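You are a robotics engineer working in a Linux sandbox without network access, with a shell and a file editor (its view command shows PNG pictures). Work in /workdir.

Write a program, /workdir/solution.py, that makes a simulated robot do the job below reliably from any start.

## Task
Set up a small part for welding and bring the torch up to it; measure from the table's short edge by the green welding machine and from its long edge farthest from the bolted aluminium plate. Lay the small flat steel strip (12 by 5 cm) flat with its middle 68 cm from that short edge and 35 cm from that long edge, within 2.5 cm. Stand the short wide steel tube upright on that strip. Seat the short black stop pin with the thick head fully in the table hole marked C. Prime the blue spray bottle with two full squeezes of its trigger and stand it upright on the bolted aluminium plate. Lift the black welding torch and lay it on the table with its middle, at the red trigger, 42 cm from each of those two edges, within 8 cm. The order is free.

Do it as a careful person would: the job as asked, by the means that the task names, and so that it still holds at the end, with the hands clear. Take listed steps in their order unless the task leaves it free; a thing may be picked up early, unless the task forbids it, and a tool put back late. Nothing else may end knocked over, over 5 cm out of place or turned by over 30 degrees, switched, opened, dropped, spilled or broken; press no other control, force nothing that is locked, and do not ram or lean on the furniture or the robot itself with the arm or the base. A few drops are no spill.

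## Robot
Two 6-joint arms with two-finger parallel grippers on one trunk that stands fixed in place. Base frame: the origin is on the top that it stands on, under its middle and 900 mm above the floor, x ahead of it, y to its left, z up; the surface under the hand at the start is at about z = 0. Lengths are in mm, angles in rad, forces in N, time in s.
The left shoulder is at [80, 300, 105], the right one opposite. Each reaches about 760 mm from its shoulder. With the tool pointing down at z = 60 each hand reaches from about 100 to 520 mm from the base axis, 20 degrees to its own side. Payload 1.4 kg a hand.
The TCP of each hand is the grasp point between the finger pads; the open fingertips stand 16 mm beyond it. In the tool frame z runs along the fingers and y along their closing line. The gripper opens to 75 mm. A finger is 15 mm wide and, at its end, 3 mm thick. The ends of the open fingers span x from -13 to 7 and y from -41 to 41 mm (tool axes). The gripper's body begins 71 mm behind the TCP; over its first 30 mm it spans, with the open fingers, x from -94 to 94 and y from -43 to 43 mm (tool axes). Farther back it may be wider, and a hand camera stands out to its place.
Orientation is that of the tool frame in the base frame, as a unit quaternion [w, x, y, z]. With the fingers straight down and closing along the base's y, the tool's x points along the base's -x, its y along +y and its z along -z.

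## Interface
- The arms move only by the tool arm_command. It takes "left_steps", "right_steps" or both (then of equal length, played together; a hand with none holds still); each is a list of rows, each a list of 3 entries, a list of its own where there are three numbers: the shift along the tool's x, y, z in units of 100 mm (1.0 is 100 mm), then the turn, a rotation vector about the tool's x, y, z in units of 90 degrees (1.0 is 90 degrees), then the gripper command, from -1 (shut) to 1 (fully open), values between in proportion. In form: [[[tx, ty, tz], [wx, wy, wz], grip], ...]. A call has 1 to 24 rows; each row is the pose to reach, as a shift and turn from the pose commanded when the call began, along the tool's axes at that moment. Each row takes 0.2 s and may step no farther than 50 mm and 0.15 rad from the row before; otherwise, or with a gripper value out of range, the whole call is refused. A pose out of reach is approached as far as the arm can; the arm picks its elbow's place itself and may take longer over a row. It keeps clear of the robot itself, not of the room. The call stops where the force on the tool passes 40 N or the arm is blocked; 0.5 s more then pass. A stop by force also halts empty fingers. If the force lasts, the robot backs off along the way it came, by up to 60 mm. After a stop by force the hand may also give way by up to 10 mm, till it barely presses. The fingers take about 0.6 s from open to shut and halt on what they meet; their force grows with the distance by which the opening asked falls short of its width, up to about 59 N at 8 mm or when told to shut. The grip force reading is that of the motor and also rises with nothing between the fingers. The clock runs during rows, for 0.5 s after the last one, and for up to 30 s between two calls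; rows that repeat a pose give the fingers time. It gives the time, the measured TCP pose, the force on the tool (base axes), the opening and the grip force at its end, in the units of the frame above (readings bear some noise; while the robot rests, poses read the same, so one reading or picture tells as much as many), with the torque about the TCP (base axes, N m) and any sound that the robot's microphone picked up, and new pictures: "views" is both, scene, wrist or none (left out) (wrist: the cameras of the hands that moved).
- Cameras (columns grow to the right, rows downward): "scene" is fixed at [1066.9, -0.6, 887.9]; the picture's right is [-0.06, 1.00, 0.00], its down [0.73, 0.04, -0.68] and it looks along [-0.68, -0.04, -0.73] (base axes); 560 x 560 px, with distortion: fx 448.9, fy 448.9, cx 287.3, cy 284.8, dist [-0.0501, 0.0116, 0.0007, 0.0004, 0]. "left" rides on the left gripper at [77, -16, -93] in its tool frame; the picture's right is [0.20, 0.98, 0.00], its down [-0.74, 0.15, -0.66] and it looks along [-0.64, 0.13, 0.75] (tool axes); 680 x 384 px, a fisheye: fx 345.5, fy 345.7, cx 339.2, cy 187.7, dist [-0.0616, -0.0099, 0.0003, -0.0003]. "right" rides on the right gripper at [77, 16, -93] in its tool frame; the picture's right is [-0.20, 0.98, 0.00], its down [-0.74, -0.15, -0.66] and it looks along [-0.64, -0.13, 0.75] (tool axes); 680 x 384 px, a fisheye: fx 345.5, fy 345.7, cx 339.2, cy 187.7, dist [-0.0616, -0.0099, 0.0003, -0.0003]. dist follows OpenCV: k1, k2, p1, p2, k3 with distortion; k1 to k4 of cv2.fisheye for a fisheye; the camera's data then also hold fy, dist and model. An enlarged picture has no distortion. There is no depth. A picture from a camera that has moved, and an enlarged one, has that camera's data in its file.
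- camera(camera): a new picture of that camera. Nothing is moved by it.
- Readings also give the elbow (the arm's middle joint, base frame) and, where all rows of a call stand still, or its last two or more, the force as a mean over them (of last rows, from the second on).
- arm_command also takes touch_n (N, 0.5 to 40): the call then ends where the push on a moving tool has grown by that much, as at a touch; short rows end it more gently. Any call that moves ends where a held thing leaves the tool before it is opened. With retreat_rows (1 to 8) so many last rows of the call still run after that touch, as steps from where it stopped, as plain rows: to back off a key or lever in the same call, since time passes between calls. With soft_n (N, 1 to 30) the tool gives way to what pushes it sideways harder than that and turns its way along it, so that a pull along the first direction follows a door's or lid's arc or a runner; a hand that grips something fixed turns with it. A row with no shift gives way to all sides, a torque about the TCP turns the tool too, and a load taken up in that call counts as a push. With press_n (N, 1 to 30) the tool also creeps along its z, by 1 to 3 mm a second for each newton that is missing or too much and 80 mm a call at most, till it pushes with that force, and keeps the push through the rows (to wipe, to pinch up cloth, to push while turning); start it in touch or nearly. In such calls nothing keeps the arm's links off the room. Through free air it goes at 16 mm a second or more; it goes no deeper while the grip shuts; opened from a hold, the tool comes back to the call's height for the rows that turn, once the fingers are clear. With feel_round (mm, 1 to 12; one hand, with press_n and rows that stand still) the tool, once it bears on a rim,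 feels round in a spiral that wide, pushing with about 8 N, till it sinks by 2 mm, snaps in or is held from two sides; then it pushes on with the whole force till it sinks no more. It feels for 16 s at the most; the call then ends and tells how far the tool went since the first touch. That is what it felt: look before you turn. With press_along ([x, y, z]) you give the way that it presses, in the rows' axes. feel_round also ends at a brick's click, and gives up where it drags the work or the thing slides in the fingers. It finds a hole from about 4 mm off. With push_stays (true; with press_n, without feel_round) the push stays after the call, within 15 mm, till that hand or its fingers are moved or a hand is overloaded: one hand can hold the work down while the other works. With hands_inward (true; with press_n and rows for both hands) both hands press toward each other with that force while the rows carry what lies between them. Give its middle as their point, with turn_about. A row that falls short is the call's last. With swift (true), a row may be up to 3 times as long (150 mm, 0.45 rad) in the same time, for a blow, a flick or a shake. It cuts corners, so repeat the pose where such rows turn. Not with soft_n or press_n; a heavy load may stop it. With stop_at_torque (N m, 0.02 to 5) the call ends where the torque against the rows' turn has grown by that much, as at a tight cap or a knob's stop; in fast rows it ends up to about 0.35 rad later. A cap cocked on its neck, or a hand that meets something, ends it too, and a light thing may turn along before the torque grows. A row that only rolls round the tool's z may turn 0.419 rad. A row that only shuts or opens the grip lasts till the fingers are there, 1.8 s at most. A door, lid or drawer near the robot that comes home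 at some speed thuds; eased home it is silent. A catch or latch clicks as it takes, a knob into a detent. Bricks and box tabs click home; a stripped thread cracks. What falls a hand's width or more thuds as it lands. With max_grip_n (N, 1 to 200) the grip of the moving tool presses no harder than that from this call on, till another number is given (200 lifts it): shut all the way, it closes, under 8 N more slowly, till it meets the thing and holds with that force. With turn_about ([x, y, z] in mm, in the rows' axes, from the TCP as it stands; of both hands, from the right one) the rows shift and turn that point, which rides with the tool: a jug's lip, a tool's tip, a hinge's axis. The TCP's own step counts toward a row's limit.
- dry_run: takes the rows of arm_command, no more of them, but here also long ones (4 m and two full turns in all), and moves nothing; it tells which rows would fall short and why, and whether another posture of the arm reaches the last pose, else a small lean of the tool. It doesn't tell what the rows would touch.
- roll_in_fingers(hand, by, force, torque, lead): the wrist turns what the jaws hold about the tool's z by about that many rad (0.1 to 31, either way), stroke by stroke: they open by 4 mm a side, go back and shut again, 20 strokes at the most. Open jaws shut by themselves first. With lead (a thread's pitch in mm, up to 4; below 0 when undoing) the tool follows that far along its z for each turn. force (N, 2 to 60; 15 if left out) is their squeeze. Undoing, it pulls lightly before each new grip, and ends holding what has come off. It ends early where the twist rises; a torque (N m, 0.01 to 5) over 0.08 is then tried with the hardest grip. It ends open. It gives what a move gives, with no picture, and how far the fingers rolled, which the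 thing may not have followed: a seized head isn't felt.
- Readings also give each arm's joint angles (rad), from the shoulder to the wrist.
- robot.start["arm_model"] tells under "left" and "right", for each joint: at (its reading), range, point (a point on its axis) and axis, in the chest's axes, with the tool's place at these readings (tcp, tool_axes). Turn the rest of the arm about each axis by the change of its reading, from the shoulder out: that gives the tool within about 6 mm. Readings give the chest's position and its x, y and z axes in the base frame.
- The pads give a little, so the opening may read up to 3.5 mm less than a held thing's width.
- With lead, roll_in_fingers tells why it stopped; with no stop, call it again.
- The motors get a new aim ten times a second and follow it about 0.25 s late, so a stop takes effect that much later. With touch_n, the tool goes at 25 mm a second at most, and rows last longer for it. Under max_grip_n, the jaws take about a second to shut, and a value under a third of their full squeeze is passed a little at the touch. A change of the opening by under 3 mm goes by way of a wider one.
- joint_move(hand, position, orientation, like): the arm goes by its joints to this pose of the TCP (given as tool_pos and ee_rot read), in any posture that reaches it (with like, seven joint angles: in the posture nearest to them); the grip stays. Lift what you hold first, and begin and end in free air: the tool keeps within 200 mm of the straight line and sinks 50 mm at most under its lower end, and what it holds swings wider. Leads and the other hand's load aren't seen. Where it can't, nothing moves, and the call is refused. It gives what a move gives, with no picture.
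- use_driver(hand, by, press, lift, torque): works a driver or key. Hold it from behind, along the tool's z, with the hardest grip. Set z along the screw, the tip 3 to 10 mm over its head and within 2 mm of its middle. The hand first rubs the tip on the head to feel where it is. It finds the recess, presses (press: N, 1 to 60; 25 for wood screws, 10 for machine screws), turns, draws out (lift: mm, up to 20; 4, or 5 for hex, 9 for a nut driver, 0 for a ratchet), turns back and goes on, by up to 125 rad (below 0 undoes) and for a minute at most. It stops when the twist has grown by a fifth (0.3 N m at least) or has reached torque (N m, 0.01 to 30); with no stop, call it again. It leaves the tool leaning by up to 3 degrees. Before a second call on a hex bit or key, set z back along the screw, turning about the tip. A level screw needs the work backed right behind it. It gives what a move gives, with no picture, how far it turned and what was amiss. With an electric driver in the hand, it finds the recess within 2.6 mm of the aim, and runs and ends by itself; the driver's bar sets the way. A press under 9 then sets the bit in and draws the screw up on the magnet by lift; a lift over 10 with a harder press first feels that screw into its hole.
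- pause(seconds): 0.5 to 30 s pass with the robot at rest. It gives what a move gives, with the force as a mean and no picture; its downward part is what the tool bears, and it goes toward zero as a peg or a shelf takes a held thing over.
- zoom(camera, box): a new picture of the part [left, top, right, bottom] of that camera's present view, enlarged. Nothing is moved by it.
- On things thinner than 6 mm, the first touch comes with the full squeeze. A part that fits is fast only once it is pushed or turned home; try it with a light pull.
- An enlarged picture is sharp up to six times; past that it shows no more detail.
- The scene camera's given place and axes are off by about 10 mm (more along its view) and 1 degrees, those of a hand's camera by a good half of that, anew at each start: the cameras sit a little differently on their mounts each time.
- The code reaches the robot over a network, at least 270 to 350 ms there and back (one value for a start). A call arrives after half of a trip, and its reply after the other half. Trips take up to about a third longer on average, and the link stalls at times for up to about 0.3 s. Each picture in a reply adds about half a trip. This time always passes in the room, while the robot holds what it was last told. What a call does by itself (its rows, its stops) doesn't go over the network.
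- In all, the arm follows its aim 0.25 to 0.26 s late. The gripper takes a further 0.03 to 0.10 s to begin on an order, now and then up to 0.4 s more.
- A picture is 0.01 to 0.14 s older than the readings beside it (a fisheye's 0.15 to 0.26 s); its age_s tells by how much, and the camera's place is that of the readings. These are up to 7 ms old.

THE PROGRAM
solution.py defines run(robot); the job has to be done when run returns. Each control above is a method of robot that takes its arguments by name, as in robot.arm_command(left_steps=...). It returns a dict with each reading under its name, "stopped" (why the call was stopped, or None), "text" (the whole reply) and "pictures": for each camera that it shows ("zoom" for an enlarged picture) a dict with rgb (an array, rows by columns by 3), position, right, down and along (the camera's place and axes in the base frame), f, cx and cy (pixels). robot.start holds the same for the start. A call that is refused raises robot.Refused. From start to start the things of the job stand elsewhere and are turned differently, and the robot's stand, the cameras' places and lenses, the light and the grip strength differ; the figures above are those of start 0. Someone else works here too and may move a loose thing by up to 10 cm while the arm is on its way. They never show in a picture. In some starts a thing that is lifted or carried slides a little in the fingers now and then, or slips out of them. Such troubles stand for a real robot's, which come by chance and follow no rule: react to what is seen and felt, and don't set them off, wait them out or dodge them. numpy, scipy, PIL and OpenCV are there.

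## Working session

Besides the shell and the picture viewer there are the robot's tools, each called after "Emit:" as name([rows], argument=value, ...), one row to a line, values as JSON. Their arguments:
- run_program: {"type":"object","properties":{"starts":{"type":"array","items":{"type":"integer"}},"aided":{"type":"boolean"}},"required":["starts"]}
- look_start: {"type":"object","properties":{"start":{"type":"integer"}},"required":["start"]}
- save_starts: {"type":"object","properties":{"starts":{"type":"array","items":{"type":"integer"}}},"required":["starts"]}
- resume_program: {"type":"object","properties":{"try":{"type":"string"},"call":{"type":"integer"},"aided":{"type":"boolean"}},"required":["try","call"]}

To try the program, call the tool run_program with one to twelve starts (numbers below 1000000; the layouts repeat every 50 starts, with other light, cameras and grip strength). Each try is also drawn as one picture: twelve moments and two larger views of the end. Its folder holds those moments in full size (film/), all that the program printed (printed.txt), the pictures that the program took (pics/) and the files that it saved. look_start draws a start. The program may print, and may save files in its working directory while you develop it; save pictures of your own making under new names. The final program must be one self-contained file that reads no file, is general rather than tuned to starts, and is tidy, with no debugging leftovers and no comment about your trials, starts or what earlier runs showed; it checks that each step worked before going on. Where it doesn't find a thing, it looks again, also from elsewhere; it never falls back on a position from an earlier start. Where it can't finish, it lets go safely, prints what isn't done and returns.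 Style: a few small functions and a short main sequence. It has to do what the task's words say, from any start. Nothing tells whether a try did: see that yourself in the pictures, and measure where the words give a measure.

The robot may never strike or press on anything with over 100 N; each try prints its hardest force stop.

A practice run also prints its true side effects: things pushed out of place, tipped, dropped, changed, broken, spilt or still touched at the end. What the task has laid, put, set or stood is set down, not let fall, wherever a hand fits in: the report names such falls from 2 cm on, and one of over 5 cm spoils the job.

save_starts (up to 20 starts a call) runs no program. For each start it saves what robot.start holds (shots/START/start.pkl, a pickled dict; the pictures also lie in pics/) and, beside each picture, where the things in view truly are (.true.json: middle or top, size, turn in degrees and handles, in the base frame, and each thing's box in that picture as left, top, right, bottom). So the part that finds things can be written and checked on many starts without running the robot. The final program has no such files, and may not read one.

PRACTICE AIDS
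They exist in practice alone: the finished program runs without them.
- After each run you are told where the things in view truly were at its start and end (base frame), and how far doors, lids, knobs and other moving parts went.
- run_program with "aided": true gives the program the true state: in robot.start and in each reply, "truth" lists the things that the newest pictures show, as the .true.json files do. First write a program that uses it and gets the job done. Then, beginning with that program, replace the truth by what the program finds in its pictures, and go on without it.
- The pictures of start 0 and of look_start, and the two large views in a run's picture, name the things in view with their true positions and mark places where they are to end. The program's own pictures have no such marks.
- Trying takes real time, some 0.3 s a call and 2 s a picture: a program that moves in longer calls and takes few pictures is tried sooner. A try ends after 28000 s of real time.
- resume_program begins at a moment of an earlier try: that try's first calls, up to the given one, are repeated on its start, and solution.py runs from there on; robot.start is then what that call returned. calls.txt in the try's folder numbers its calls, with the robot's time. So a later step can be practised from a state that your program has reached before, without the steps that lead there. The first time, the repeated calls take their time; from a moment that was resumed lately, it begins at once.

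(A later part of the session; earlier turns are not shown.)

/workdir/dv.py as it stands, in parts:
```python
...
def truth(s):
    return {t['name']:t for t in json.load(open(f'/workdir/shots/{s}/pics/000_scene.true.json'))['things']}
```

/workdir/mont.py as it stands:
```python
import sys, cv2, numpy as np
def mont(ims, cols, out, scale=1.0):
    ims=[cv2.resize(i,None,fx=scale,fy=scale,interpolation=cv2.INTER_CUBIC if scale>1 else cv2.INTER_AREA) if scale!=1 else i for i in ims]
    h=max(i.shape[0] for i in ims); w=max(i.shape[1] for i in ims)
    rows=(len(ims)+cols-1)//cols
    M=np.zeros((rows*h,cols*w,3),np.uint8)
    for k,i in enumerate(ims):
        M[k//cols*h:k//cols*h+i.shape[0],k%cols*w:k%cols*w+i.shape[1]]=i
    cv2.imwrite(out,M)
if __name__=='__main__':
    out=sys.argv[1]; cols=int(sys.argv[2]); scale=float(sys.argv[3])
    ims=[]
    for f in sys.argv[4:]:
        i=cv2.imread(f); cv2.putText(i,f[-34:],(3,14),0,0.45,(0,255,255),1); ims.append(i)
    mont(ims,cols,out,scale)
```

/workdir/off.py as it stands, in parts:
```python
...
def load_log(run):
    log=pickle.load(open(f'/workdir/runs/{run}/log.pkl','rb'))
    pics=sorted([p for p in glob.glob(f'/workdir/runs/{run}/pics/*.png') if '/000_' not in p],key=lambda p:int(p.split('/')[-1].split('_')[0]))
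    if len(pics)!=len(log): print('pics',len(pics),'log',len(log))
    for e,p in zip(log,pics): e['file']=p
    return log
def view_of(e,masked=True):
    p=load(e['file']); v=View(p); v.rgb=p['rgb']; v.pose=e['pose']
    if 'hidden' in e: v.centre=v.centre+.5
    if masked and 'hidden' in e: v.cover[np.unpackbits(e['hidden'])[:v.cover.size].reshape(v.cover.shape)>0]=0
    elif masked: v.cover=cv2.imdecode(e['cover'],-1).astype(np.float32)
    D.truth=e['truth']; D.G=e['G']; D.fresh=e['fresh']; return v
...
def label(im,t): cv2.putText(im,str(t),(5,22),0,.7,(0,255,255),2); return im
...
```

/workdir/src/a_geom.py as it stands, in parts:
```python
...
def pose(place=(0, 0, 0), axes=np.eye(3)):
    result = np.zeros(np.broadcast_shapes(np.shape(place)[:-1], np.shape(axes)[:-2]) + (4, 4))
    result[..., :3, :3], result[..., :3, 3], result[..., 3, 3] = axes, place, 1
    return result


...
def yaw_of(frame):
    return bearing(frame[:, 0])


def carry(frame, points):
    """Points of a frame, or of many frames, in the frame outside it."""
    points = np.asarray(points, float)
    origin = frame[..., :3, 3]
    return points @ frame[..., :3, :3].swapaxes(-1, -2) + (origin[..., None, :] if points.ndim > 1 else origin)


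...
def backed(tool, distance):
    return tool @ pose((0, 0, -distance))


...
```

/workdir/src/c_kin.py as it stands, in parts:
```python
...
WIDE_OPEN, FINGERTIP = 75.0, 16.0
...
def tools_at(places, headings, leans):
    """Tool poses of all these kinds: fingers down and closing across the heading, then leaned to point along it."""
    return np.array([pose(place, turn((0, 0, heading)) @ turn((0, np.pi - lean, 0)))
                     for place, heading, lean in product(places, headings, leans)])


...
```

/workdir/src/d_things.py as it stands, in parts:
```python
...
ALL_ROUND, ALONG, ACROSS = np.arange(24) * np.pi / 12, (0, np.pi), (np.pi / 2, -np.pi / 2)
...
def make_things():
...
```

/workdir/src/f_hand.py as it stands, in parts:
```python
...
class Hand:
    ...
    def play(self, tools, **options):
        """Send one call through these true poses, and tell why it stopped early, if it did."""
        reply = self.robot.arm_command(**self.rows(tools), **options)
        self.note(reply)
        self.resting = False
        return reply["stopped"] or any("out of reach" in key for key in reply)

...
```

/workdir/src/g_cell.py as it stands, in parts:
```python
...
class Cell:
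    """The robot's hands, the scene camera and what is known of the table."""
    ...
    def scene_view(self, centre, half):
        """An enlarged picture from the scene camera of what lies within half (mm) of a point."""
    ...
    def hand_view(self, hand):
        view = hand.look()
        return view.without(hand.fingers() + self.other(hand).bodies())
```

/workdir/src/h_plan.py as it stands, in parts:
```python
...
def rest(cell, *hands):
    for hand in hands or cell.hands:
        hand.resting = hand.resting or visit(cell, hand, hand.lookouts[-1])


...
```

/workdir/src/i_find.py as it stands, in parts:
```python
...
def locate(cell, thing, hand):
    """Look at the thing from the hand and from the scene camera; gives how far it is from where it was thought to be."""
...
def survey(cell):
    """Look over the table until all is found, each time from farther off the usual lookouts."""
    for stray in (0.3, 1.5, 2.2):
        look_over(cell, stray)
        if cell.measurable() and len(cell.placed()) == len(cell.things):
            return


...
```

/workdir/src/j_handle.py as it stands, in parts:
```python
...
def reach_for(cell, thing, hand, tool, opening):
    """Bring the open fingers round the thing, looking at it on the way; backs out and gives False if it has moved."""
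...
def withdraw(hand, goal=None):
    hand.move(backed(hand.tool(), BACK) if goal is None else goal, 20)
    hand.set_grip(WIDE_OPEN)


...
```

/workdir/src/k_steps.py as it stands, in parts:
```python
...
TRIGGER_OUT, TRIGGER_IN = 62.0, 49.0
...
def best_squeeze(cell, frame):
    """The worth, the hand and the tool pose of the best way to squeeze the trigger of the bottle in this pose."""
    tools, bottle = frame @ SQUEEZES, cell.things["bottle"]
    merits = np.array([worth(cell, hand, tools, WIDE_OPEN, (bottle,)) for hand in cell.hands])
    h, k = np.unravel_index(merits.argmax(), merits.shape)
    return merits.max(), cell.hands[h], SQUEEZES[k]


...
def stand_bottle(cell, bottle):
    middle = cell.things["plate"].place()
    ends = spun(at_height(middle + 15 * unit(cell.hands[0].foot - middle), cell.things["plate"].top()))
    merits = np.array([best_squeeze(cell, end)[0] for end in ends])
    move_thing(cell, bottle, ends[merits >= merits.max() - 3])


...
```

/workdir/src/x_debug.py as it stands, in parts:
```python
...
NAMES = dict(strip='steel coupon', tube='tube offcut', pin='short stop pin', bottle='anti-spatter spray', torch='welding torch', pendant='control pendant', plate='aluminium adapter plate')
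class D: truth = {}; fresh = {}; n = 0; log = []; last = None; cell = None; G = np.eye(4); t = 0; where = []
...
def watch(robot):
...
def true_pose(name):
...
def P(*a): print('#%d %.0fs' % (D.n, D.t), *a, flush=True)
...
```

View /workdir/viz/a.png

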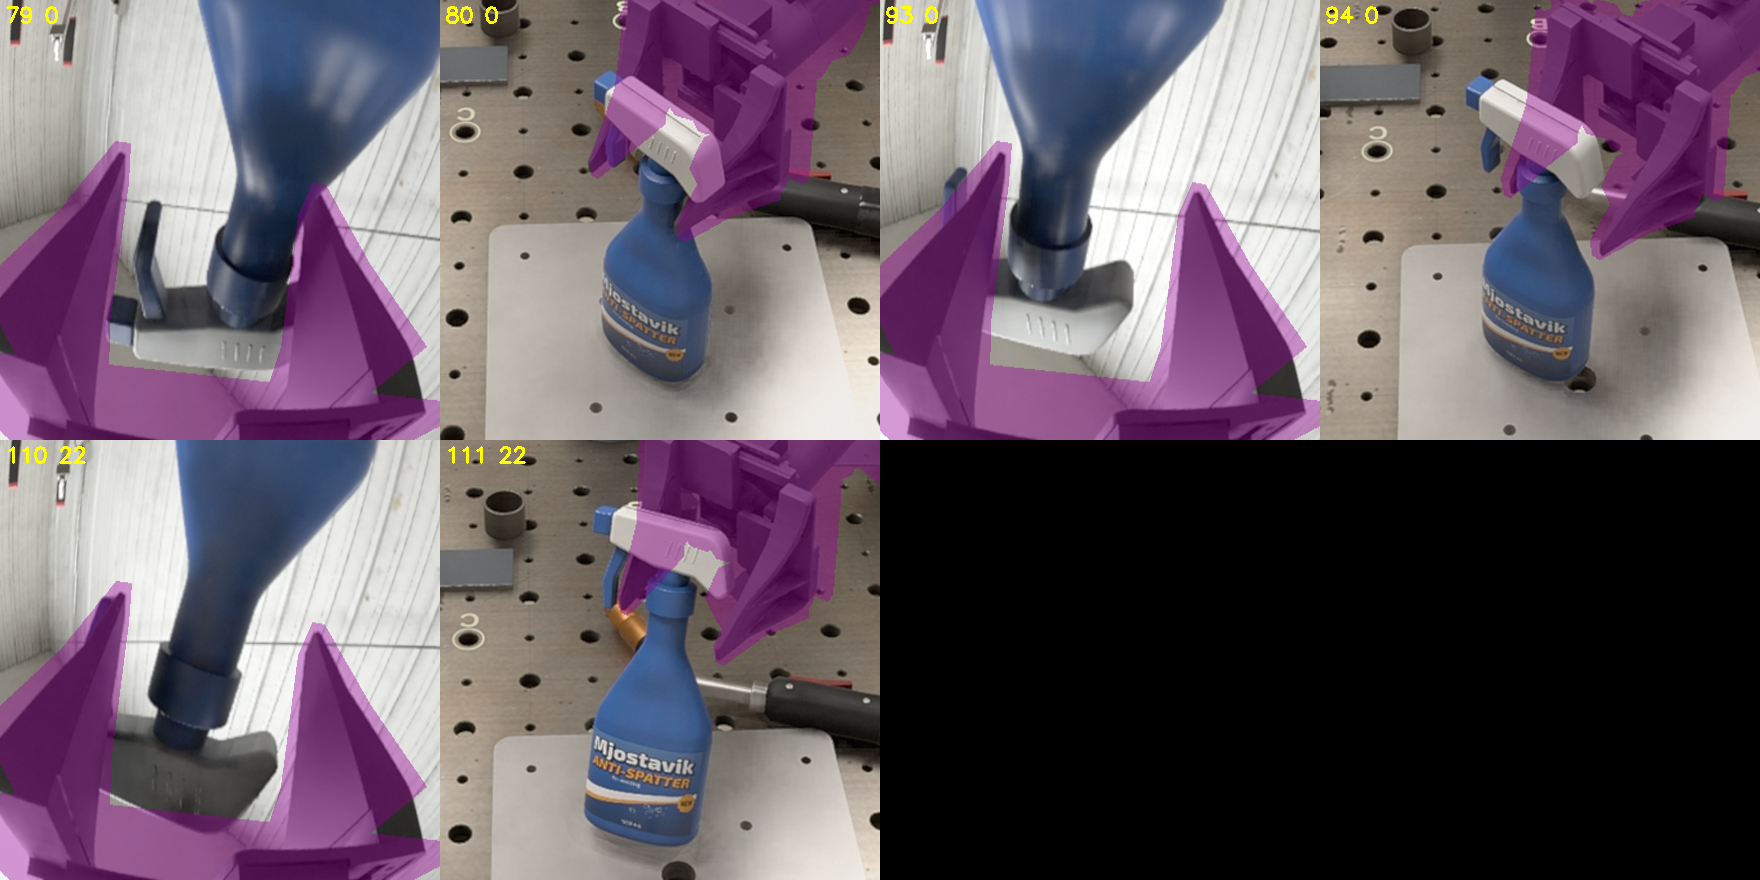

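```bash
cd /workdir; for r in 019_start0 019_start5 020_start1 020_start3 020_start4 020_start6 020_start7 021_start17 021_start28 022_start13; do echo == $r; grep -v '^ *$' runs/$r/printed.txt | grep -B3 -A2 "squeeze" | cut -c1-120 | grep -v "^--" | grep -v "stop:"; done; cat src/y_run.py src/y_drop.py; python - <<'EOF'
from off import *
log=load_log('022_start25')
print([v for k,v in log[40]['truth'].items() if 'spray' in k])
EOF
```

```text
== 019_start0
#75 242s ['locate'] bottle found 0.60 [ 0.5 -0.1  0.5] yaw 0.7 tilt 0 
   #79 heard click
#79 249s shut 47.6
#81 253s squeeze True
#83 253s ['locate'] bottle found 0.60 [2.3 0.8 0.5] yaw 0.2 tilt 0 
   #87 heard click
#87 260s shut 51.2
#89 264s squeeze True
#91 264s ['locate'] bottle found 0.58 [2.2 0.5 0.5] yaw 1.6 tilt 0 
#97 271s ['locate'] bottle found 0.54 [2.8 1.7 0.5] yaw 0.2 tilt 0 searched
== 019_start5
#81 240s ['locate'] bottle found 0.68 [0.  0.9 0.5] yaw -1.5 tilt 0 
   #85 heard click
#85 247s shut 27.9
#87 250s squeeze True
#89 250s ['locate'] bottle found 0.61 [-0.3  1.   0.5] yaw -1.1 tilt 0 
   #93 heard click
#93 259s shut 44.9
#95 262s squeeze True
#97 262s ['locate'] bottle found 0.48 [-2.1  2.8  0.5] yaw -0.9 tilt 0 searched
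#103 277s ['locate'] bottle found 0.56 [0.5 0.8 0.5] yaw -0.1 tilt 0 
== 020_start1
#80 269s ['locate'] bottle found 0.60 [-1.5  0.5  0.5] yaw 0.3 tilt 0 
   #85 heard click
#85 278s shut 46.4
#87 281s squeeze True
#89 281s ['locate'] bottle found 0.65 [-0.7  0.1  0.5] yaw -1.0 tilt 0 
   #92 heard click
#92 288s shut 45.2
#94 292s squeeze True
#96 292s ['locate'] bottle found 0.66 [ 0.  -0.   0.5] yaw 0.4 tilt 0 
#104 301s ['locate'] bottle found 0.73 [-0.2  0.   0.5] yaw 0.3 tilt 0 
== 020_start3
#137 404s ['locate'] bottle found 0.64 [-0.2  0.5  0.5] yaw 0.9 tilt 0 
   #141 heard click
#141 412s shut 46.5
#143 415s squeeze True
#145 415s ['locate'] bottle found 0.45 [0.8 1.4 0.5] yaw 2.5 tilt 0 searched
   #149 heard click
#149 432s shut 46.8
#151 435s squeeze True
#153 435s ['locate'] bottle found 0.49 [ 0.3  1.3 -0.5] yaw -0.4 tilt 3 searched
#159 452s ['locate'] bottle found 0.47 [1.  2.1 0.5] yaw 2.4 tilt 0 searched
== 020_start4
#143 374s ['locate'] bottle found 0.69 [ 0.4 -0.7  0.5] yaw -0.1 tilt 0 
   #146 heard click
#146 380s shut 46.9
#148 384s squeeze True
#150 384s ['locate'] bottle found 0.59 [-0.7 -5.   0.5] yaw -16.7 tilt 0 
#154 392s shut 30.5
#156 395s squeeze False
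#160 398s ['locate'] bottle found 0.58 [ 0.7 -3.2  0.5] yaw 1.4 tilt 0 
Looking again: the try to prime the bottle did not work out
#342 789s ['locate'] bottle found 0.70 [-0.2  0.6  0.5] yaw -0.8 tilt 0 
   #345 heard click
#345 796s shut 45.1
#347 799s squeeze True
#349 799s ['locate'] bottle found 0.61 [-2.7 -2.4  0.5] yaw -16.2 tilt 0 
#355 807s ['locate'] bottle found 0.67 [ 0.1 -1.7  0.5] yaw 1.5 tilt 0 
== 020_start6
#75 253s ['locate'] bottle found 0.67 [ 0.3 -0.5  0.5] yaw -0.1 tilt 0 
   #77 heard click
#77 259s shut 45.4
#79 262s squeeze True
#81 262s ['locate'] bottle found 0.56 [ 0.8 -1.2  0.5] yaw -1.9 tilt 0 
   #84 heard click
#84 269s shut 51.4
#86 272s squeeze True
#88 272s ['locate'] bottle found 0.65 [ 0.6 -0.8  0.5] yaw 0.1 tilt 0 
#96 282s ['locate'] bottle found 0.57 [ 1.4 -0.9  0.5] yaw 0.2 tilt 0 
== 020_start7
#81 270s ['locate'] bottle found 0.67 [1.6 0.6 0.5] yaw 0.4 tilt 0 
   #83 heard click
#83 276s shut 51.5
#85 279s squeeze True
#87 279s ['locate'] bottle found 0.64 [ 1.7 -0.   0.5] yaw -0.2 tilt 0 
   #93 heard click
#93 289s shut 51.6
#95 292s squeeze True
#97 292s ['locate'] bottle found 0.59 [2.1 0.7 0.5] yaw -0.0 tilt 0 
#103 300s ['locate'] bottle found 0.58 [5.2 1.1 0.5] yaw 0.9 tilt 0 
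== 021_start17
#80 228s ['locate'] bottle found 0.66 [ 0.1 -1.7  0.5] yaw 1.1 tilt 0 
   #85 heard click
#85 237s shut 51.3
#87 240s squeeze True
#89 240s ['locate'] bottle found 0.81 [ 1.4 -0.3  0.5] yaw 0.9 tilt 0 
   #93 heard click
#93 248s shut 51.4
#95 251s squeeze True
#97 251s ['locate'] bottle found 0.78 [1.  0.6 0.5] yaw -0.2 tilt 0 
#103 258s ['locate'] bottle found 0.77 [1.2 0.6 0.5] yaw 0.2 tilt 0 
== 021_start28
#83 254s ['locate'] bottle found 0.45 [-3.6 -0.2  0.5] yaw -2.1 tilt 1 searched
   #88 heard click
#88 272s shut 51.9
#90 275s squeeze True
#92 275s ['locate'] bottle found 0.71 [-0.1 -0.4  0.5] yaw -0.3 tilt 0 
   #96 heard click
#96 283s shut 51.7
#98 287s squeeze True
#100 287s ['locate'] bottle found 0.72 [ 0.3 -0.7  0.5] yaw 0.9 tilt 0 
#106 294s ['locate'] bottle found 0.72 [ 0.8 -0.6  0.5] yaw 0.8 tilt 0 
== 022_start13
   #95 heard click
#96 310s shut 44.0
#97 312s shut 44.0
#102 318s squeeze True
#104 318s ['take_bearing'] bottle found 0.72 [ 5.3 -0.1 -0.5] yaw 2.0 tilt 2 
#104 318s took bearing True [ 2.3 -0.  -2. ]
#110 329s shut 45.3
#111 330s shut 45.3
#116 337s squeeze True
#118 337s ['take_bearing'] bottle found 0.63 [17.7 -1.  -4.5] yaw 9.4 tilt 9 
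#118 337s took bearing False [0. 0. 0.]


MOST_ROUNDS = 7
real_run = run
def run(robot):
    watch(robot)
    try: real_run(robot)
    except Exception: traceback.print_exc()
    P('END cpu %.0f' % time.process_time()); print((' ' * 150 + '\n') * 40)


DROP = {'pin': 0.5, 'tube': 0.5}
real_travel = travel
def travel(cell, hand, goal):
    if hand.load and hand.load.name in DROP:
        share = DROP.pop(hand.load.name); stop = route(cell, hand, goal)[0]; start = hand.tool()
        hand.move(between(start, stop, [share * 0.7])[0], 25)
        P('FORCED DROP', hand.load.name, hand.load.bottom(hand.held()))
        hand.asked = hand.opening + 10
        hand.play(between(hand.tool(), between(start, stop, [share])[0], [0.5, 1]))
        hand.set_grip(0)
        raise Failed('dropped on purpose')
    return real_travel(cell, hand, goal)
[{'name': 'anti-spatter spray', 'centre': [505.0, -3.0, 124.0], 'size': [99.0, 52.0, 225.0], 'yaw': 70.0, 'tilt': 23, 'foot_top_z': [10.0, 239.0]}, {'name': 'anti-spatter spray trigger', 'centre': [470.0, -24.0, 187.0], 'handles': [[470.0, -31.0, 182.0]], 'moves': 'turns', 'axis': [0.87, -0.32, 0.39], 'pivot': [463.0, -17.0, 208.0], 'now': -0.0, 'shut_open': [0.0, 20.0]}]
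```

```bash
cd /workdir; cat > src/y_sq.py <<'EOF'


def watch_step(cell, hand, bottle, tag):
    r = D.last; f = r.get(hand.name + '_grip_force'); c = r.get(hand.name + '_contact_force')
    cell.scene_view(carry(bottle.pose, (10, 0, 170)), 80); cell.hand_view(hand)
    t = D.truth[NAMES['bottle']]; T = inv(bottle.pose) @ hand.tool(); B = inv(bottle.pose) @ true_pose('bottle')
    P(tag, 'open', hand.opening, 'f', f, c, 'trig', D.truth.get('anti-spatter spray trigger', {}).get('now'), 'tool', T[:3, 3], 'bottle', B[:3, 3], 'yaw %.0f' % np.degrees(yaw_of(B)), 'tilt', t['tilt'])

def run(robot):
    watch(robot)
    try:
        cell = Cell(robot); survey(cell); bottle = cell.things['bottle']
        stand_bottle(cell, bottle); rest(cell)
        for z, lean, force in VARIANTS:
            global SQUEEZES
            SQUEEZES = backed(tools_at([(15.5, 0, z)], ACROSS, (lean,)), 5)
            merit, hand, tool = best_squeeze(cell, bottle.pose)
            P('VARIANT', z, lean, force, merit, hand.name)
            if not reach_for(cell, bottle, hand, tool, WIDE_OPEN): continue
            watch_step(cell, hand, bottle, 'start')
            for opening in (64, 58, 53, 48, 0, 49, 54, 59, 64, WIDE_OPEN):
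                hand.asked = opening
                shift = (np.clip(opening + 1, TRIGGER_IN, TRIGGER_OUT) - TRIGGER_OUT) / 2
                hand.play(np.array([bottle.pose @ pose((shift, 0, 0)) @ tool] * (2 if opening else 6)), max_grip_n=force)
                watch_step(cell, hand, bottle, opening)
            withdraw(hand); locate(cell, bottle, hand); rest(cell)
    except Exception: traceback.print_exc()
    P('END cpu %.0f' % time.process_time()); print((' ' * 150 + '\n') * 40)
VARIANTS = [(154, 1.7, 25), (150, 1.55, 25), (154, 1.7, 200), (150, 1.55, 200)]
EOF
./build.sh src/x_debug.py src/y_sq.py; cat build.sh; grep -n "def tools_at" -A12 src/*.py; grep -n "def fingers" -B3 -A32 src/c_kin.py
```

```text
#!/bin/bash
# ./build.sh [extra dev part ...] -> solution.py
cd /workdir; cat src/[a-w]_*.py "$@" > solution.py; python3 -m py_compile solution.py
src/c_kin.py:60:def tools_at(places, headings, leans):
src/c_kin.py-61-    """Tool poses of all these kinds: fingers down and closing across the heading, then leaned to point along it."""
src/c_kin.py-62-    return np.array([pose(place, turn((0, 0, heading)) @ turn((0, np.pi - lean, 0)))
src/c_kin.py-63-                     for place, heading, lean in product(places, headings, leans)])
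src/c_kin.py-64-
src/c_kin.py-65-
src/c_kin.py-66-def fingers(opening, margin):
src/c_kin.py-67-    """The ends and the roots of the two fingers and their rail, as convex sets of points in the tool frame."""
src/c_kin.py-68-    rings = np.array([[(x, opening / 2 + y, z + margin) for x in (edge - margin, 7 + margin) for y in (-margin, thick + margin)]
src/c_kin.py-69-                      for z, edge, thick in FINGER_SLICES])
src/c_kin.py-70-    pieces = [rings[:5].reshape(-1, 3), rings[4:].reshape(-1, 3)]
src/c_kin.py-71-    return pieces + [piece * (1, -1, 1) for piece in pieces] + [np.array(list(product((-99, 6), range(-70, 71, 20), (-75, -68))))]
src/c_kin.py-72-
63-                     for place, heading, lean in product(places, headings, leans)])
64-
65-
66:def fingers(opening, margin):
67-    """The ends and the roots of the two fingers and their rail, as convex sets of points in the tool frame."""
68-    rings = np.array([[(x, opening / 2 + y, z + margin) for x in (edge - margin, 7 + margin) for y in (-margin, thick + margin)]
69-                      for z, edge, thick in FINGER_SLICES])
70-    pieces = [rings[:5].reshape(-1, 3), rings[4:].reshape(-1, 3)]
71-    return pieces + [piece * (1, -1, 1) for piece in pieces] + [np.array(list(product((-99, 6), range(-70, 71, 20), (-75, -68))))]
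72-
73-
74-def hand_balls(side, opening):
75-    """Balls (x, y, z, radius) in the tool frame that fill the fingers, the gripper and its camera."""
76-    balls = [(78, -16 * side, -94, 22), (45, -10 * side, -104, 14), (15, -5 * side, -112, 14)]
77-    balls += [(-43.5, 0, z, 33) for z in (-105, -135, -165)] + [(-84, 0, -95, 18)]
78-    balls += [(x, y, -74, 15) for x in (-82, -57, -31, -6) for y in (-33, -11, 11, 33)]
79-    for (z, edge, thick), sign in product(FINGER_SLICES, (-1, 1)):
80-        xs = np.linspace(edge + thick / 2, 7 - thick / 2, 2 + int((7 - edge - thick) / max(thick, 8)))
81-        balls += [(x, sign * (opening + thick) / 2, z, thick / 2) for x in xs]
82-    return np.array(balls, float)
83-
84-
85-def arm_balls(frames):
86-    """Balls that fill the wrist and the forearm, for one or many postures."""
87-    wrist = carry(frames[..., 3, :, :], [(-70, 0, 0), (-45, 0, 25), (0, 0, -74)])
88-    forearm = carry(frames[..., 2, :, :], [(0, 0, -60), (0, 0, -120), (0, 0, -180)])
89-    return np.concatenate([wrist, forearm], -2), np.array([40, 34, 44, 34, 34, 34])
90-
91-
92-def to_segment(points, start, end):
93-    along = (end - start)[..., None, :]
94-    points = points - start[..., None, :]
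95-    share = np.clip((points * along).sum(-1) / (along ** 2).sum(-1), 0, 1)
96-    return length(points - share[..., None] * along)
```

Emit:
run_program(starts=[25,17], aided=true)

```text
start 25: the program ran to its end; ended at 437 s after 223 calls; force stops 0; side effects: spatter spray trigger is still touched; picture: runs/023_start25/film.png
truly, at the start (base frame, mm): welding torch middle [404.0, 138.0, 17.0], turned 118.0 degrees; welding table top [300.0, 40.0, 0.0], turned -90.0 degrees; short stop pin middle [230.0, 50.0, 32.0], turned -90.0 degrees; fixture hole marked C top [332.0, -137.0, -22.0], turned -90.0 degrees; steel coupon middle [246.0, -160.0, 3.0], turned 0.0 degrees; tube offcut middle [183.0, -108.0, 15.0], turned 88.0 degrees; anti-spatter spray middle [383.0, -237.0, 112.0], turned 49.0 degrees; anti-spatter spray trigger middle [363.0, -261.0, 180.0], turned to -0.0 degrees (shut 0.0, open 20.0); aluminium adapter plate top [596.0, 24.0, 13.0], turned -90.0 degrees; emergency stop button middle [262.0, -379.0, 79.0], slid to 0.0 (shut 0.0, open 5.0); low bench clamp pad middle [509.0, -349.0, 88.0], turned to -0.0 degrees (shut -25.0, open 35.0); jog direction switch middle [227.0, -380.0, 64.0], turned to -12.0 degrees (shut -12.0, open 12.0); pliers handle middle [420.0, 472.0, 125.0], turned to 0.1 degrees (shut 0.0, open 24.0); low bench clamp arm middle [552.0, -430.0, 86.0], turned to 0.1 degrees (shut 0.0, open 28.0); welding pliers middle [390.0, 480.0, 107.0], turned -13.0 degrees; torch trigger middle [414.0, 141.0, 17.0], turned to -0.0 degrees (shut 0.0, open 9.0)
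truly, at the end (base frame, mm): welding torch middle [404.0, 138.0, 17.0], turned 118.0 degrees; welding table top [300.0, 40.0, 0.0], turned -90.0 degrees; short stop pin middle [230.0, 50.0, 32.0], turned -90.0 degrees; fixture hole marked C top [332.0, -137.0, -22.0], turned -90.0 degrees; steel coupon middle [246.0, -160.0, 3.0], turned 0.0 degrees; tube offcut middle [183.0, -108.0, 15.0], turned 88.0 degrees; anti-spatter spray middle [513.0, 20.0, 126.0], turned 32.0 degrees; anti-spatter spray trigger middle [477.0, 25.0, 191.0], turned to -0.0 degrees (shut 0.0, open 20.0); aluminium adapter plate top [596.0, 24.0, 13.0], turned -90.0 degrees; clear button middle [183.0, -309.0, 63.0], slid to -0.0 (shut 0.0, open 2.0); voltage trim knob middle [222.0, -264.0, 71.0], turned to -0.0 degrees (shut -90.0, open 90.0); gas test button middle [185.0, -344.0, 61.0], slid to -0.0 (shut 0.0, open 2.0); emergency stop button middle [262.0, -379.0, 79.0], slid to 0.0 (shut 0.0, open 5.0); jog direction switch middle [227.0, -380.0, 64.0], turned to -12.0 degrees (shut -12.0, open 12.0); arc enable button middle [182.0, -274.0, 61.0], slid to -0.0 (shut 0.0, open 2.0); pendant power switch middle [262.0, -264.0, 64.0], turned to 12.0 degrees (shut -12.0, open 12.0)
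truly, parts that move: anti-spatter spray trigger turns from 0 (shut) to 20 (open) degrees: -0 at the start, -0 to 20 on the way, -0 at the end; emergency stop button slides from 0 (shut) to 5 (open) mm: 0 at the start, 0 to 0 on the way, 0 at the end; low bench clamp pad turns from -25 (shut) to 35 (open) degrees: -0 at the start, -0 to -0 on the way, -0 at the end; jog direction switch turns from -12 (shut) to 12 (open) degrees: -12 at the start, -12 to -12 on the way, -12 at the end; pliers handle turns from 0 (shut) to 24 (open) degrees: 0.1 at the start, 0.1 to 0.1 on the way, 0.1 at the end; low bench clamp arm turns from 0 (shut) to 28 (open) degrees: 0.1 at the start, 0.1 to 0.1 on the way, 0.1 at the end; torch trigger turns from 0 (shut) to 9 (open) degrees: -0 at the start, -0 to -0 on the way, -0 at the end; pendant power switch turns from -12 (shut) to 12 (open) degrees: 12 at the start, 12 to 12 on the way, 12 at the end

start 17: the program ran to its end; ended at 302 s after 119 calls; force stops 0; side effects: spatter spray trigger was pressed out of turn; spatter spray trigger is still touched; picture: runs/023_start17/film.png
truly, at the start (base frame, mm): welding torch middle [404.0, 88.0, 17.0], turned 118.0 degrees; welding table top [300.0, -10.0, 0.0], turned -90.0 degrees; short stop pin middle [230.0, 0.0, 32.0], turned -90.0 degrees; fixture hole marked C top [332.0, -187.0, -22.0], turned -90.0 degrees; steel coupon middle [181.0, -88.0, 3.0], turned 0.0 degrees; tube offcut middle [169.0, -201.0, 15.0], turned -178.0 degrees; anti-spatter spray middle [404.0, -144.0, 112.0], turned 6.0 degrees; anti-spatter spray trigger middle [374.0, -147.0, 180.0], turned to -0.0 degrees (shut 0.0, open 20.0); aluminium adapter plate top [596.0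, -26.0, 13.0], turned -90.0 degrees; pliers handle middle [420.0, 422.0, 125.0], turned to 0.1 degrees (shut 0.0, open 24.0); welding pliers middle [390.0, 430.0, 107.0], turned -13.0 degrees; pendant power switch middle [262.0, -314.0, 64.0], turned to 12.0 degrees (shut -12.0, open 12.0); low bench clamp pad middle [509.0, -399.0, 88.0], turned to -0.0 degrees (shut -25.0, open 35.0); steel tool stand middle [403.0, 441.0, 59.0], turned -58.0 degrees; voltage trim knob middle [222.0, -314.0, 71.0], turned to -0.0 degrees (shut -90.0, open 90.0); emergency stop button middle [262.0, -429.0, 79.0], slid to 0.0 (shut 0.0, open 5.0)
truly, at the end (base frame, mm): welding torch middle [404.0, 88.0, 17.0], turned 118.0 degrees; welding table top [300.0, -10.0, 0.0], turned -90.0 degrees; short stop pin middle [230.0, 0.0, 32.0], turned -90.0 degrees; fixture hole marked C top [332.0, -187.0, -22.0], turned -90.0 degrees; steel coupon middle [181.0, -88.0, 3.0], turned 0.0 degrees; tube offcut middle [169.0, -201.0, 15.0], turned -178.0 degrees; anti-spatter spray middle [541.0, -12.0, 126.0], turned 27.0 degrees; anti-spatter spray trigger middle [507.0, -2.0, 191.0], turned to -0.0 degrees (shut 0.0, open 20.0); aluminium adapter plate top [596.0, -26.0, 13.0], turned -90.0 degrees; voltage trim knob middle [222.0, -314.0, 71.0], turned to -0.0 degrees (shut -90.0, open 90.0); pendant power switch middle [262.0, -314.0, 64.0], turned to 12.0 degrees (shut -12.0, open 12.0); arc enable button middle [182.0, -324.0, 61.0], slid to -0.0 (shut 0.0, open 2.0); clear button middle [183.0, -359.0, 63.0], slid to -0.0 (shut 0.0, open 2.0); gas test button middle [185.0, -394.0, 61.0], slid to -0.0 (shut 0.0, open 2.0); control pendant middle [231.0, -375.0, 33.0], turned -88.0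 degrees; emergency stop button middle [262.0, -429.0, 79.0], slid to 0.0 (shut 0.0, open 5.0)
truly, parts that move: anti-spatter spray trigger turns from 0 (shut) to 20 (open) degrees: -0 at the start, -0 to 20 on the way, -0 at the end; pliers handle turns from 0 (shut) to 24 (open) degrees: 0.1 at the start, 0.1 to 0.1 on the way, 0.1 at the end; pendant power switch turns from -12 (shut) to 12 (open) degrees: 12 at the start, 12 to 12 on the way, 12 at the end; low bench clamp pad turns from -25 (shut) to 35 (open) degrees: -0 at the start, -0 to -0 on the way, -0 at the end; voltage trim knob turns from -90 (shut) to 90 (open) degrees: -0 at the start, -0 to -0 on the way, -0 at the end; emergency stop button slides from 0 (shut) to 5 (open) mm: 0 at the start, 0 to 0 on the way, 0 at the end; jog direction switch turns from -12 (shut) to 12 (open) degrees: -12 at the start, -12 to -12 on the way, -12 at the end; arc enable button slides from 0 (shut) to 2 (open) mm: -0 at the start, -0 to -0 on the way, -0 at the end
```

```bash
cd /workdir; for r in 023_start25 023_start17; do echo == $r; grep -v '^ *$' runs/$r/printed.txt | grep -v "'survey'\|'look_over'\|route via" | sed -n '/VARIANT/,$p' | cut -c1-200; done
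```

```text
== 023_start25
#67 227s VARIANT 154 1.7 25 16.186346002183114 left
#69 233s bearing True
#72 241s ['take_bearing'] bottle found 0.81 [1.4 0.7 0.5] yaw -0.5 tilt 0 
#72 241s took bearing True [0.7 0.9 0.9]
#76 246s ['take_bearing'] bottle found 0.80 [1.4 0.8 0.5] yaw -0.4 tilt 0 
#76 246s took bearing True [ 0.4 -0.1  0.2]
#81 253s ['take_bearing'] bottle found 0.78 [1.1 0.6 0.5] yaw -0.3 tilt 0 
#81 253s took bearing True [ 0.3 -0.8  1.1]
#84 256s start open 74.9 f 0.1 [2.1, -0.6, 0.7] trig -0.0 tool [ 16.   -4.2 152.8] bottle [ 1.2 -0.3 -0.5] yaw 0 tilt 0
#87 259s 64 open 63.9 f 0.1 [1.0, 0.6, 0.9] trig -0.0 tool [ 15.7  -5.1 151.4] bottle [ 1.2 -0.3 -0.5] yaw 0 tilt 0
#90 262s 58 open 59.0 f 6.8 [0.3, 0.0, -0.6] trig 4.5 tool [ 14.1  -5.2 151.3] bottle [ 1.9 -1.  -0.5] yaw 0 tilt 0
   #91 heard click
#93 265s 53 open 53.8 f 8.4 [-3.7, 1.5, 1.0] trig 13.0 tool [ 11.3  -5.2 151.4] bottle [ 4.  -0.3 -0.5] yaw 0 tilt 0
#96 268s 48 open 49.2 f 10.3 [-2.7, 1.4, -1.2] trig 19.9 tool [  9.8  -5.9 151.6] bottle [ 4.7 -1.   0.5] yaw 0 tilt 1
#97 271s shut 49.0
#99 271s 0 open 49.0 f 21.3 [-4.1, 0.9, -0.5] trig 20.0 tool [  9.5  -4.8 151.9] bottle [4.7 0.4 0.5] yaw 0 tilt 1
#102 274s 49 open 50.5 f 10.4 [-0.1, 0.2, -1.7] trig 18.9 tool [  8.3  -3.6 155.3] bottle [ 4.  -0.3  1.5] yaw 0 tilt 3
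#105 278s 54 open 54.4 f 8.5 [4.7, -1.3, -0.9] trig 11.9 tool [ 11.1  -4.8 155.2] bottle [ 3.3 -1.   1.5] yaw 0 tilt 3
#108 281s 59 open 60.1 f 7.6 [4.2, -1.0, 0.0] trig 2.4 tool [ 14.3  -4.8 155.4] bottle [ 3.3 -1.   1.5] yaw 0 tilt 3
#111 284s 64 open 64.4 f 0.4 [0.1, -0.9, -0.9] trig -0.0 tool [ 18.   -4.9 153.9] bottle [ 7.6 -1.   0.5] yaw 0 tilt 1
#114 287s 75.0 open 74.9 f 0.0 [-3.2, 1.4, 1.3] trig -0.0 tool [ 16.8  -4.9 154.3] bottle [ 9.  -1.  -0.5] yaw 0 tilt 0
#118 292s ['take_bearing'] bottle found 0.81 [ 1.5 -0.1  0.5] yaw -0.3 tilt 0 
#118 292s took bearing True [-1.5 -2.  -1.8]
#120 302s VARIANT 150 1.55 25 20.0 left
#123 309s bearing True
#126 316s ['take_bearing'] bottle found 0.82 [ 1.5 -0.1  0.5] yaw -0.5 tilt 0 
#126 316s took bearing True [ 0.7 -0.4  3.4]
#133 324s ['take_bearing'] bottle found 0.81 [ 1.5 -0.1  0.5] yaw -0.5 tilt 0 
#133 324s took bearing True [ 1.1  1.  -0.3]
#137 330s ['take_bearing'] bottle found 0.79 [ 1.4 -0.3  0.5] yaw -0.5 tilt 0 
#137 330s took bearing True [0.4 0.1 0.6]
#139 330s start open 74.9 f None None trig -0.0 tool [ 15.1  -5.1 150.5] bottle [ 0.8 -1.2 -0.5] yaw 0 tilt 0
#142 335s 64 open 64.0 f 0.0 [-2.6, 0.2, 0.9] trig -0.0 tool [ 14.9  -4.7 147.8] bottle [ 0.8 -1.2 -0.5] yaw 0 tilt 0
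   #143 stop: stopped in row 2 (left hand): the held thing left the tool; the comman []
#145 338s 58 open 61.2 f 0.6 [-2.1, -0.1, -0.3] trig 3.8 tool [ 13.7  -5.6 147.6] bottle [ 2.2 -1.2 -0.5] yaw 0 tilt 0
   #146 stop: stopped in row 2 (left hand): the held thing left the tool; the comman []
   #146 heard click
#148 341s 53 open 57.0 f 6.8 [0.0, 0.3, -0.5] trig 9.7 tool [ 11.8  -5.9 147.4] bottle [ 3.6 -1.3  0.5] yaw 1 tilt 1
#151 344s 48 open 49.0 f 8.3 [-3.0, -0.1, 0.7] trig 17.2 tool [  7.9  -6.1 147.5] bottle [ 3.6 -1.3  0.5] yaw 1 tilt 2
#152 348s shut 46.6
#154 348s 0 open 46.6 f 19.9 [-2.8, 1.1, -0.8] trig 20.0 tool [  8.2  -5.7 147.7] bottle [ 2.9 -0.8  1.5] yaw 2 tilt 2
#157 350s 49 open 51.9 f 7.6 [-1.9, 0.6, 0.6] trig 14.3 tool [  8.3  -5.3 148.3] bottle [ 3.6 -0.4  2.5] yaw 4 tilt 5
#160 354s 54 open 55.4 f 5.0 [-3.0, 1.3, 0.2] trig 3.4 tool [ 13.   -4.2 148.7] bottle [3.6 1.  2.5] yaw 4 tilt 5
#163 356s 59 open 59.4 f 5.5 [3.7, -1.0, -0.1] trig 1.2 tool [ 14.3  -4.2 150.2] bottle [4.3 0.3 2.5] yaw 4 tilt 5
#166 359s 64 open 64.4 f 0.0 [3.2, -1.2, -1.6] trig -0.0 tool [ 16.6  -4.3 152.3] bottle [7.1 0.4 1.5] yaw 4 tilt 3
#169 362s 75.0 open 74.5 f 0.3 [1.8, -1.7, -1.9] trig -0.0 tool [ 17.5  -4.8 152.1] bottle [12.1 -0.2 -0.5] yaw 3 tilt 1
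#173 367s ['take_bearing'] bottle found 0.79 [ 0.9 -0.2  0.5] yaw -0.3 tilt 0 
#173 367s took bearing True [-0.2 -1.1 -1. ]
#174 374s VARIANT 154 1.7 200 13.439998939302402 left
#176 379s bearing True
#179 387s ['take_bearing'] bottle found 0.79 [ 1.  -0.1  0.5] yaw -0.3 tilt 0 
#179 387s took bearing True [ 0.4  0.3 -0.1]
#183 392s ['take_bearing'] bottle found 0.78 [ 0.9 -0.1  0.5] yaw -0.3 tilt 0 
#183 392s took bearing True [-0.1 -0.5 -0.1]
#187 398s ['take_bearing'] bottle found 0.75 [ 1.2 -0.1  0.5] yaw -0.4 tilt 0 
#187 398s took bearing True [ 0.5 -0.2  0.1]
#189 398s start open 74.4 f None None trig -0.0 tool [ 15.   -4.4 152.7] bottle [ 0.9 -0.9 -0.5] yaw 0 tilt 0
#192 402s 64 open 63.4 f 0.3 [0.3, 0.9, 0.9] trig -0.0 tool [ 15.3  -3.6 151.9] bottle [ 0.9 -0.9 -0.5] yaw 0 tilt 0
#195 405s 58 open 58.8 f 7.1 [3.2, -1.6, 1.4] trig 6.4 tool [ 13.3  -4.8 152.5] bottle [ 3.1 -1.2 -0.5] yaw 0 tilt 0
   #196 stop: stopped in row 2 (left hand): the held thing left the tool; the comman []
   #196 heard click
#198 408s 53 open 57.6 f 6.7 [4.0, -2.1, -0.1] trig 13.1 tool [ 13.8  -4.8 152.2] bottle [ 5.4 -1.6  0.5] yaw 0 tilt 2
#201 411s 48 open 49.5 f 9.6 [-3.9, 1.1, 0.9] trig 19.1 tool [  7.3  -6.4 152. ] bottle [ 5.4 -1.7  1.5] yaw 1 tilt 3
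#202 415s shut 48.2
#204 415s 0 open 48.2 f 50.9 [-3.7, 1.6, -0.5] trig 20.0 tool [  8.4  -4.9 152.2] bottle [ 5.4 -1.7  1.5] yaw 1 tilt 4
#207 418s 49 open 50.8 f 8.8 [-1.2, 0.8, 0.4] trig 15.8 tool [  8.7  -4.5 153. ] bottle [ 7.3 -0.7  3.5] yaw 1 tilt 6
#210 422s 54 open 58.1 f 5.9 [3.8, -0.5, -0.3] trig 9.8 tool [ 12.5  -4.3 152.9] bottle [ 7.6 -2.1  3.5] yaw 1 tilt 6
#213 425s 59 open 60.4 f 4.8 [4.2, -1.4, -0.8] trig 1.4 tool [ 16.3  -4.9 153.5] bottle [ 9.  -2.   2.5] yaw 2 tilt 6
#216 428s 64 open 64.2 f 0.2 [1.1, 0.3, 0.9] trig -0.0 tool [ 15.6  -5.  153.3] bottle [ 9.8 -2.6  2.5] yaw 2 tilt 5
#219 431s 75.0 open 75.3 f 0.0 [1.8, -1.6, -2.3] trig -0.0 tool [ 16.2  -5.2 153.9] bottle [14.  -1.7  1.5] yaw 1 tilt 3
#223 435s ['take_bearing'] bottle LOST 0.11 [ 37.2 -29.1  -0.5] yaw 3.6 tilt 21 searched
#223 435s took bearing False [0. 0. 0.]
#223 435s ['locate'] bottle LOST 0.11 [ 37.2 -29.1  -0.5] yaw 3.6 tilt 21 searched
Traceback (most recent call last):
  File "solution.py", line 1768, in run
    withdraw(hand); locate(cell, bottle, hand); rest(cell)
                    ~~~~~~^^^^^^^^^^^^^^^^^^^^
  File "solution.py", line 1704, in g
    try: r = f(*a, **k)
             ~^^^^^^^^^
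  File "solution.py", line 1205, in locate
    raise Failed(f"the {thing.name} is not where it was")
<run_path>.Failed: the bottle is not where it was
#223 435s END cpu 235
== 023_start17
#65 232s VARIANT 154 1.7 25 20.0 left
#67 237s bearing True
#70 246s ['take_bearing'] bottle found 0.83 [1.5 0.6 0.5] yaw 0.4 tilt 0 
#70 246s took bearing True [ 1.4  0.4 -0.4]
#74 252s ['take_bearing'] bottle found 0.83 [1.6 0.6 0.5] yaw 0.5 tilt 0 
#74 252s took bearing True [-0.5  0.7 -1. ]
#81 261s ['take_bearing'] bottle found 0.83 [1.6 0.6 0.5] yaw 0.3 tilt 0 
#81 261s took bearing True [ 0.2 -1.3  0.1]
#85 266s start open 75.2 f 0.0 [-0.1, 0.4, 0.6] trig -0.0 tool [ 14.9  -5.1 153.5] bottle [ 1.6 -0.2 -0.5] yaw -0 tilt 0
#88 268s 64 open 64.0 f 0.0 [-0.6, 1.5, 1.4] trig -0.0 tool [ 15.3  -5.9 152. ] bottle [ 1.6 -0.2 -0.5] yaw -0 tilt 0
#91 271s 58 open 58.4 f 7.1 [-4.6, 1.3, -0.3] trig 6.5 tool [ 13.5  -5.4 151.9] bottle [ 3.5  1.  -0.5] yaw -0 tilt 0
   #92 stop: stopped in row 2 (left hand): the held thing left the tool; the comman []
   #92 heard click
#94 274s 53 open 57.6 f 8.0 [1.5, -0.9, 0.8] trig 7.1 tool [ 11.8  -5.1 152.2] bottle [3.5 1.  0.5] yaw -0 tilt 2
#97 277s 48 open 49.3 f 9.5 [-1.1, 0.0, -0.7] trig 18.9 tool [  8.7  -5.5 152.4] bottle [5.8 0.7 1.5] yaw 1 tilt 4
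#98 281s shut 48.4
#100 281s 0 open 48.4 f 23.1 [-1.0, -0.1, -0.9] trig 20.0 tool [  8.   -4.7 152.6] bottle [5.8 0.8 1.5] yaw -0 tilt 4
#103 284s 49 open 50.1 f 8.2 [-0.8, 0.9, -0.8] trig 15.8 tool [ 10.1  -4.5 152.6] bottle [ 9.7 -0.3  4.5] yaw -0 tilt 8
#106 287s 54 open 55.1 f 6.9 [4.2, -1.4, 0.1] trig 8.4 tool [ 12.2  -5.3 153.1] bottle [ 8.3 -0.7  4.5] yaw -0 tilt 8
#109 290s 59 open 59.8 f 5.2 [5.7, -2.1, 0.3] trig 1.9 tool [ 16.5  -4.2 153.3] bottle [10.2  0.5  3.5] yaw -0 tilt 7
#112 293s 64 open 64.0 f 0.3 [-2.7, 1.6, -1.3] trig -0.0 tool [ 14.9  -5.  153.8] bottle [11.1  0.   3.5] yaw -0 tilt 7
#115 296s 75.0 open 75.1 f 0.2 [2.5, -1.7, -1.1] trig -0.0 tool [ 15.4  -5.2 154.1] bottle [15.5 -0.2  2.5] yaw -0 tilt 5
#119 301s ['take_bearing'] bottle LOST 0.05 [ 34.6 -30.4  -0.5] yaw 3.3 tilt 21 searched
#119 301s took bearing False [0. 0. 0.]
#119 301s ['locate'] bottle LOST 0.10 [ 34.6 -30.4  -0.5] yaw 3.3 tilt 21 searched
Traceback (most recent call last):
  File "solution.py", line 1768, in run
    withdraw(hand); locate(cell, bottle, hand); rest(cell)
                    ~~~~~~^^^^^^^^^^^^^^^^^^^^
  File "solution.py", line 1704, in g
    try: r = f(*a, **k)
             ~^^^^^^^^^
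  File "solution.py", line 1205, in locate
    raise Failed(f"the {thing.name} is not where it was")
<run_path>.Failed: the bottle is not where it was
#119 301s END cpu 215
```

```bash
cd /workdir; cat > t_x.py <<'EOF'
from off import *
run=sys.argv[1]; calls=[int(a) for a in sys.argv[2:]]
log=load_log(run); T=make_things()['bottle']; ims=[]
for i,e in enumerate(log):
    if e['call'] in calls:
        v=view_of(e); D.truth=e['truth']
        im=v.rgb[...,::-1].copy()
        if e['hand'] is not None: im=im[40:384,130:550]
        im=cv2.resize(im,(480,int(480*im.shape[0]/im.shape[1]))); im=np.pad(im,((0,max(0,480-im.shape[0])),(0,0),(0,0)))[:480]
        ims.append(label(im,'%d %s'%(e['call'],e['truth'][NAMES['bottle']].get('tilt'))))
while len(ims)%4: ims.append(ims[0]*0)
cv2.imwrite('viz/a.png',np.vstack([np.hstack(ims[i:i+4]) for i in range(0,len(ims),4)]))
EOF
python t_x.py 023_start17 84 85 90 91 99 100 102 103 111 112 114 115
```

```text
(no output)
```

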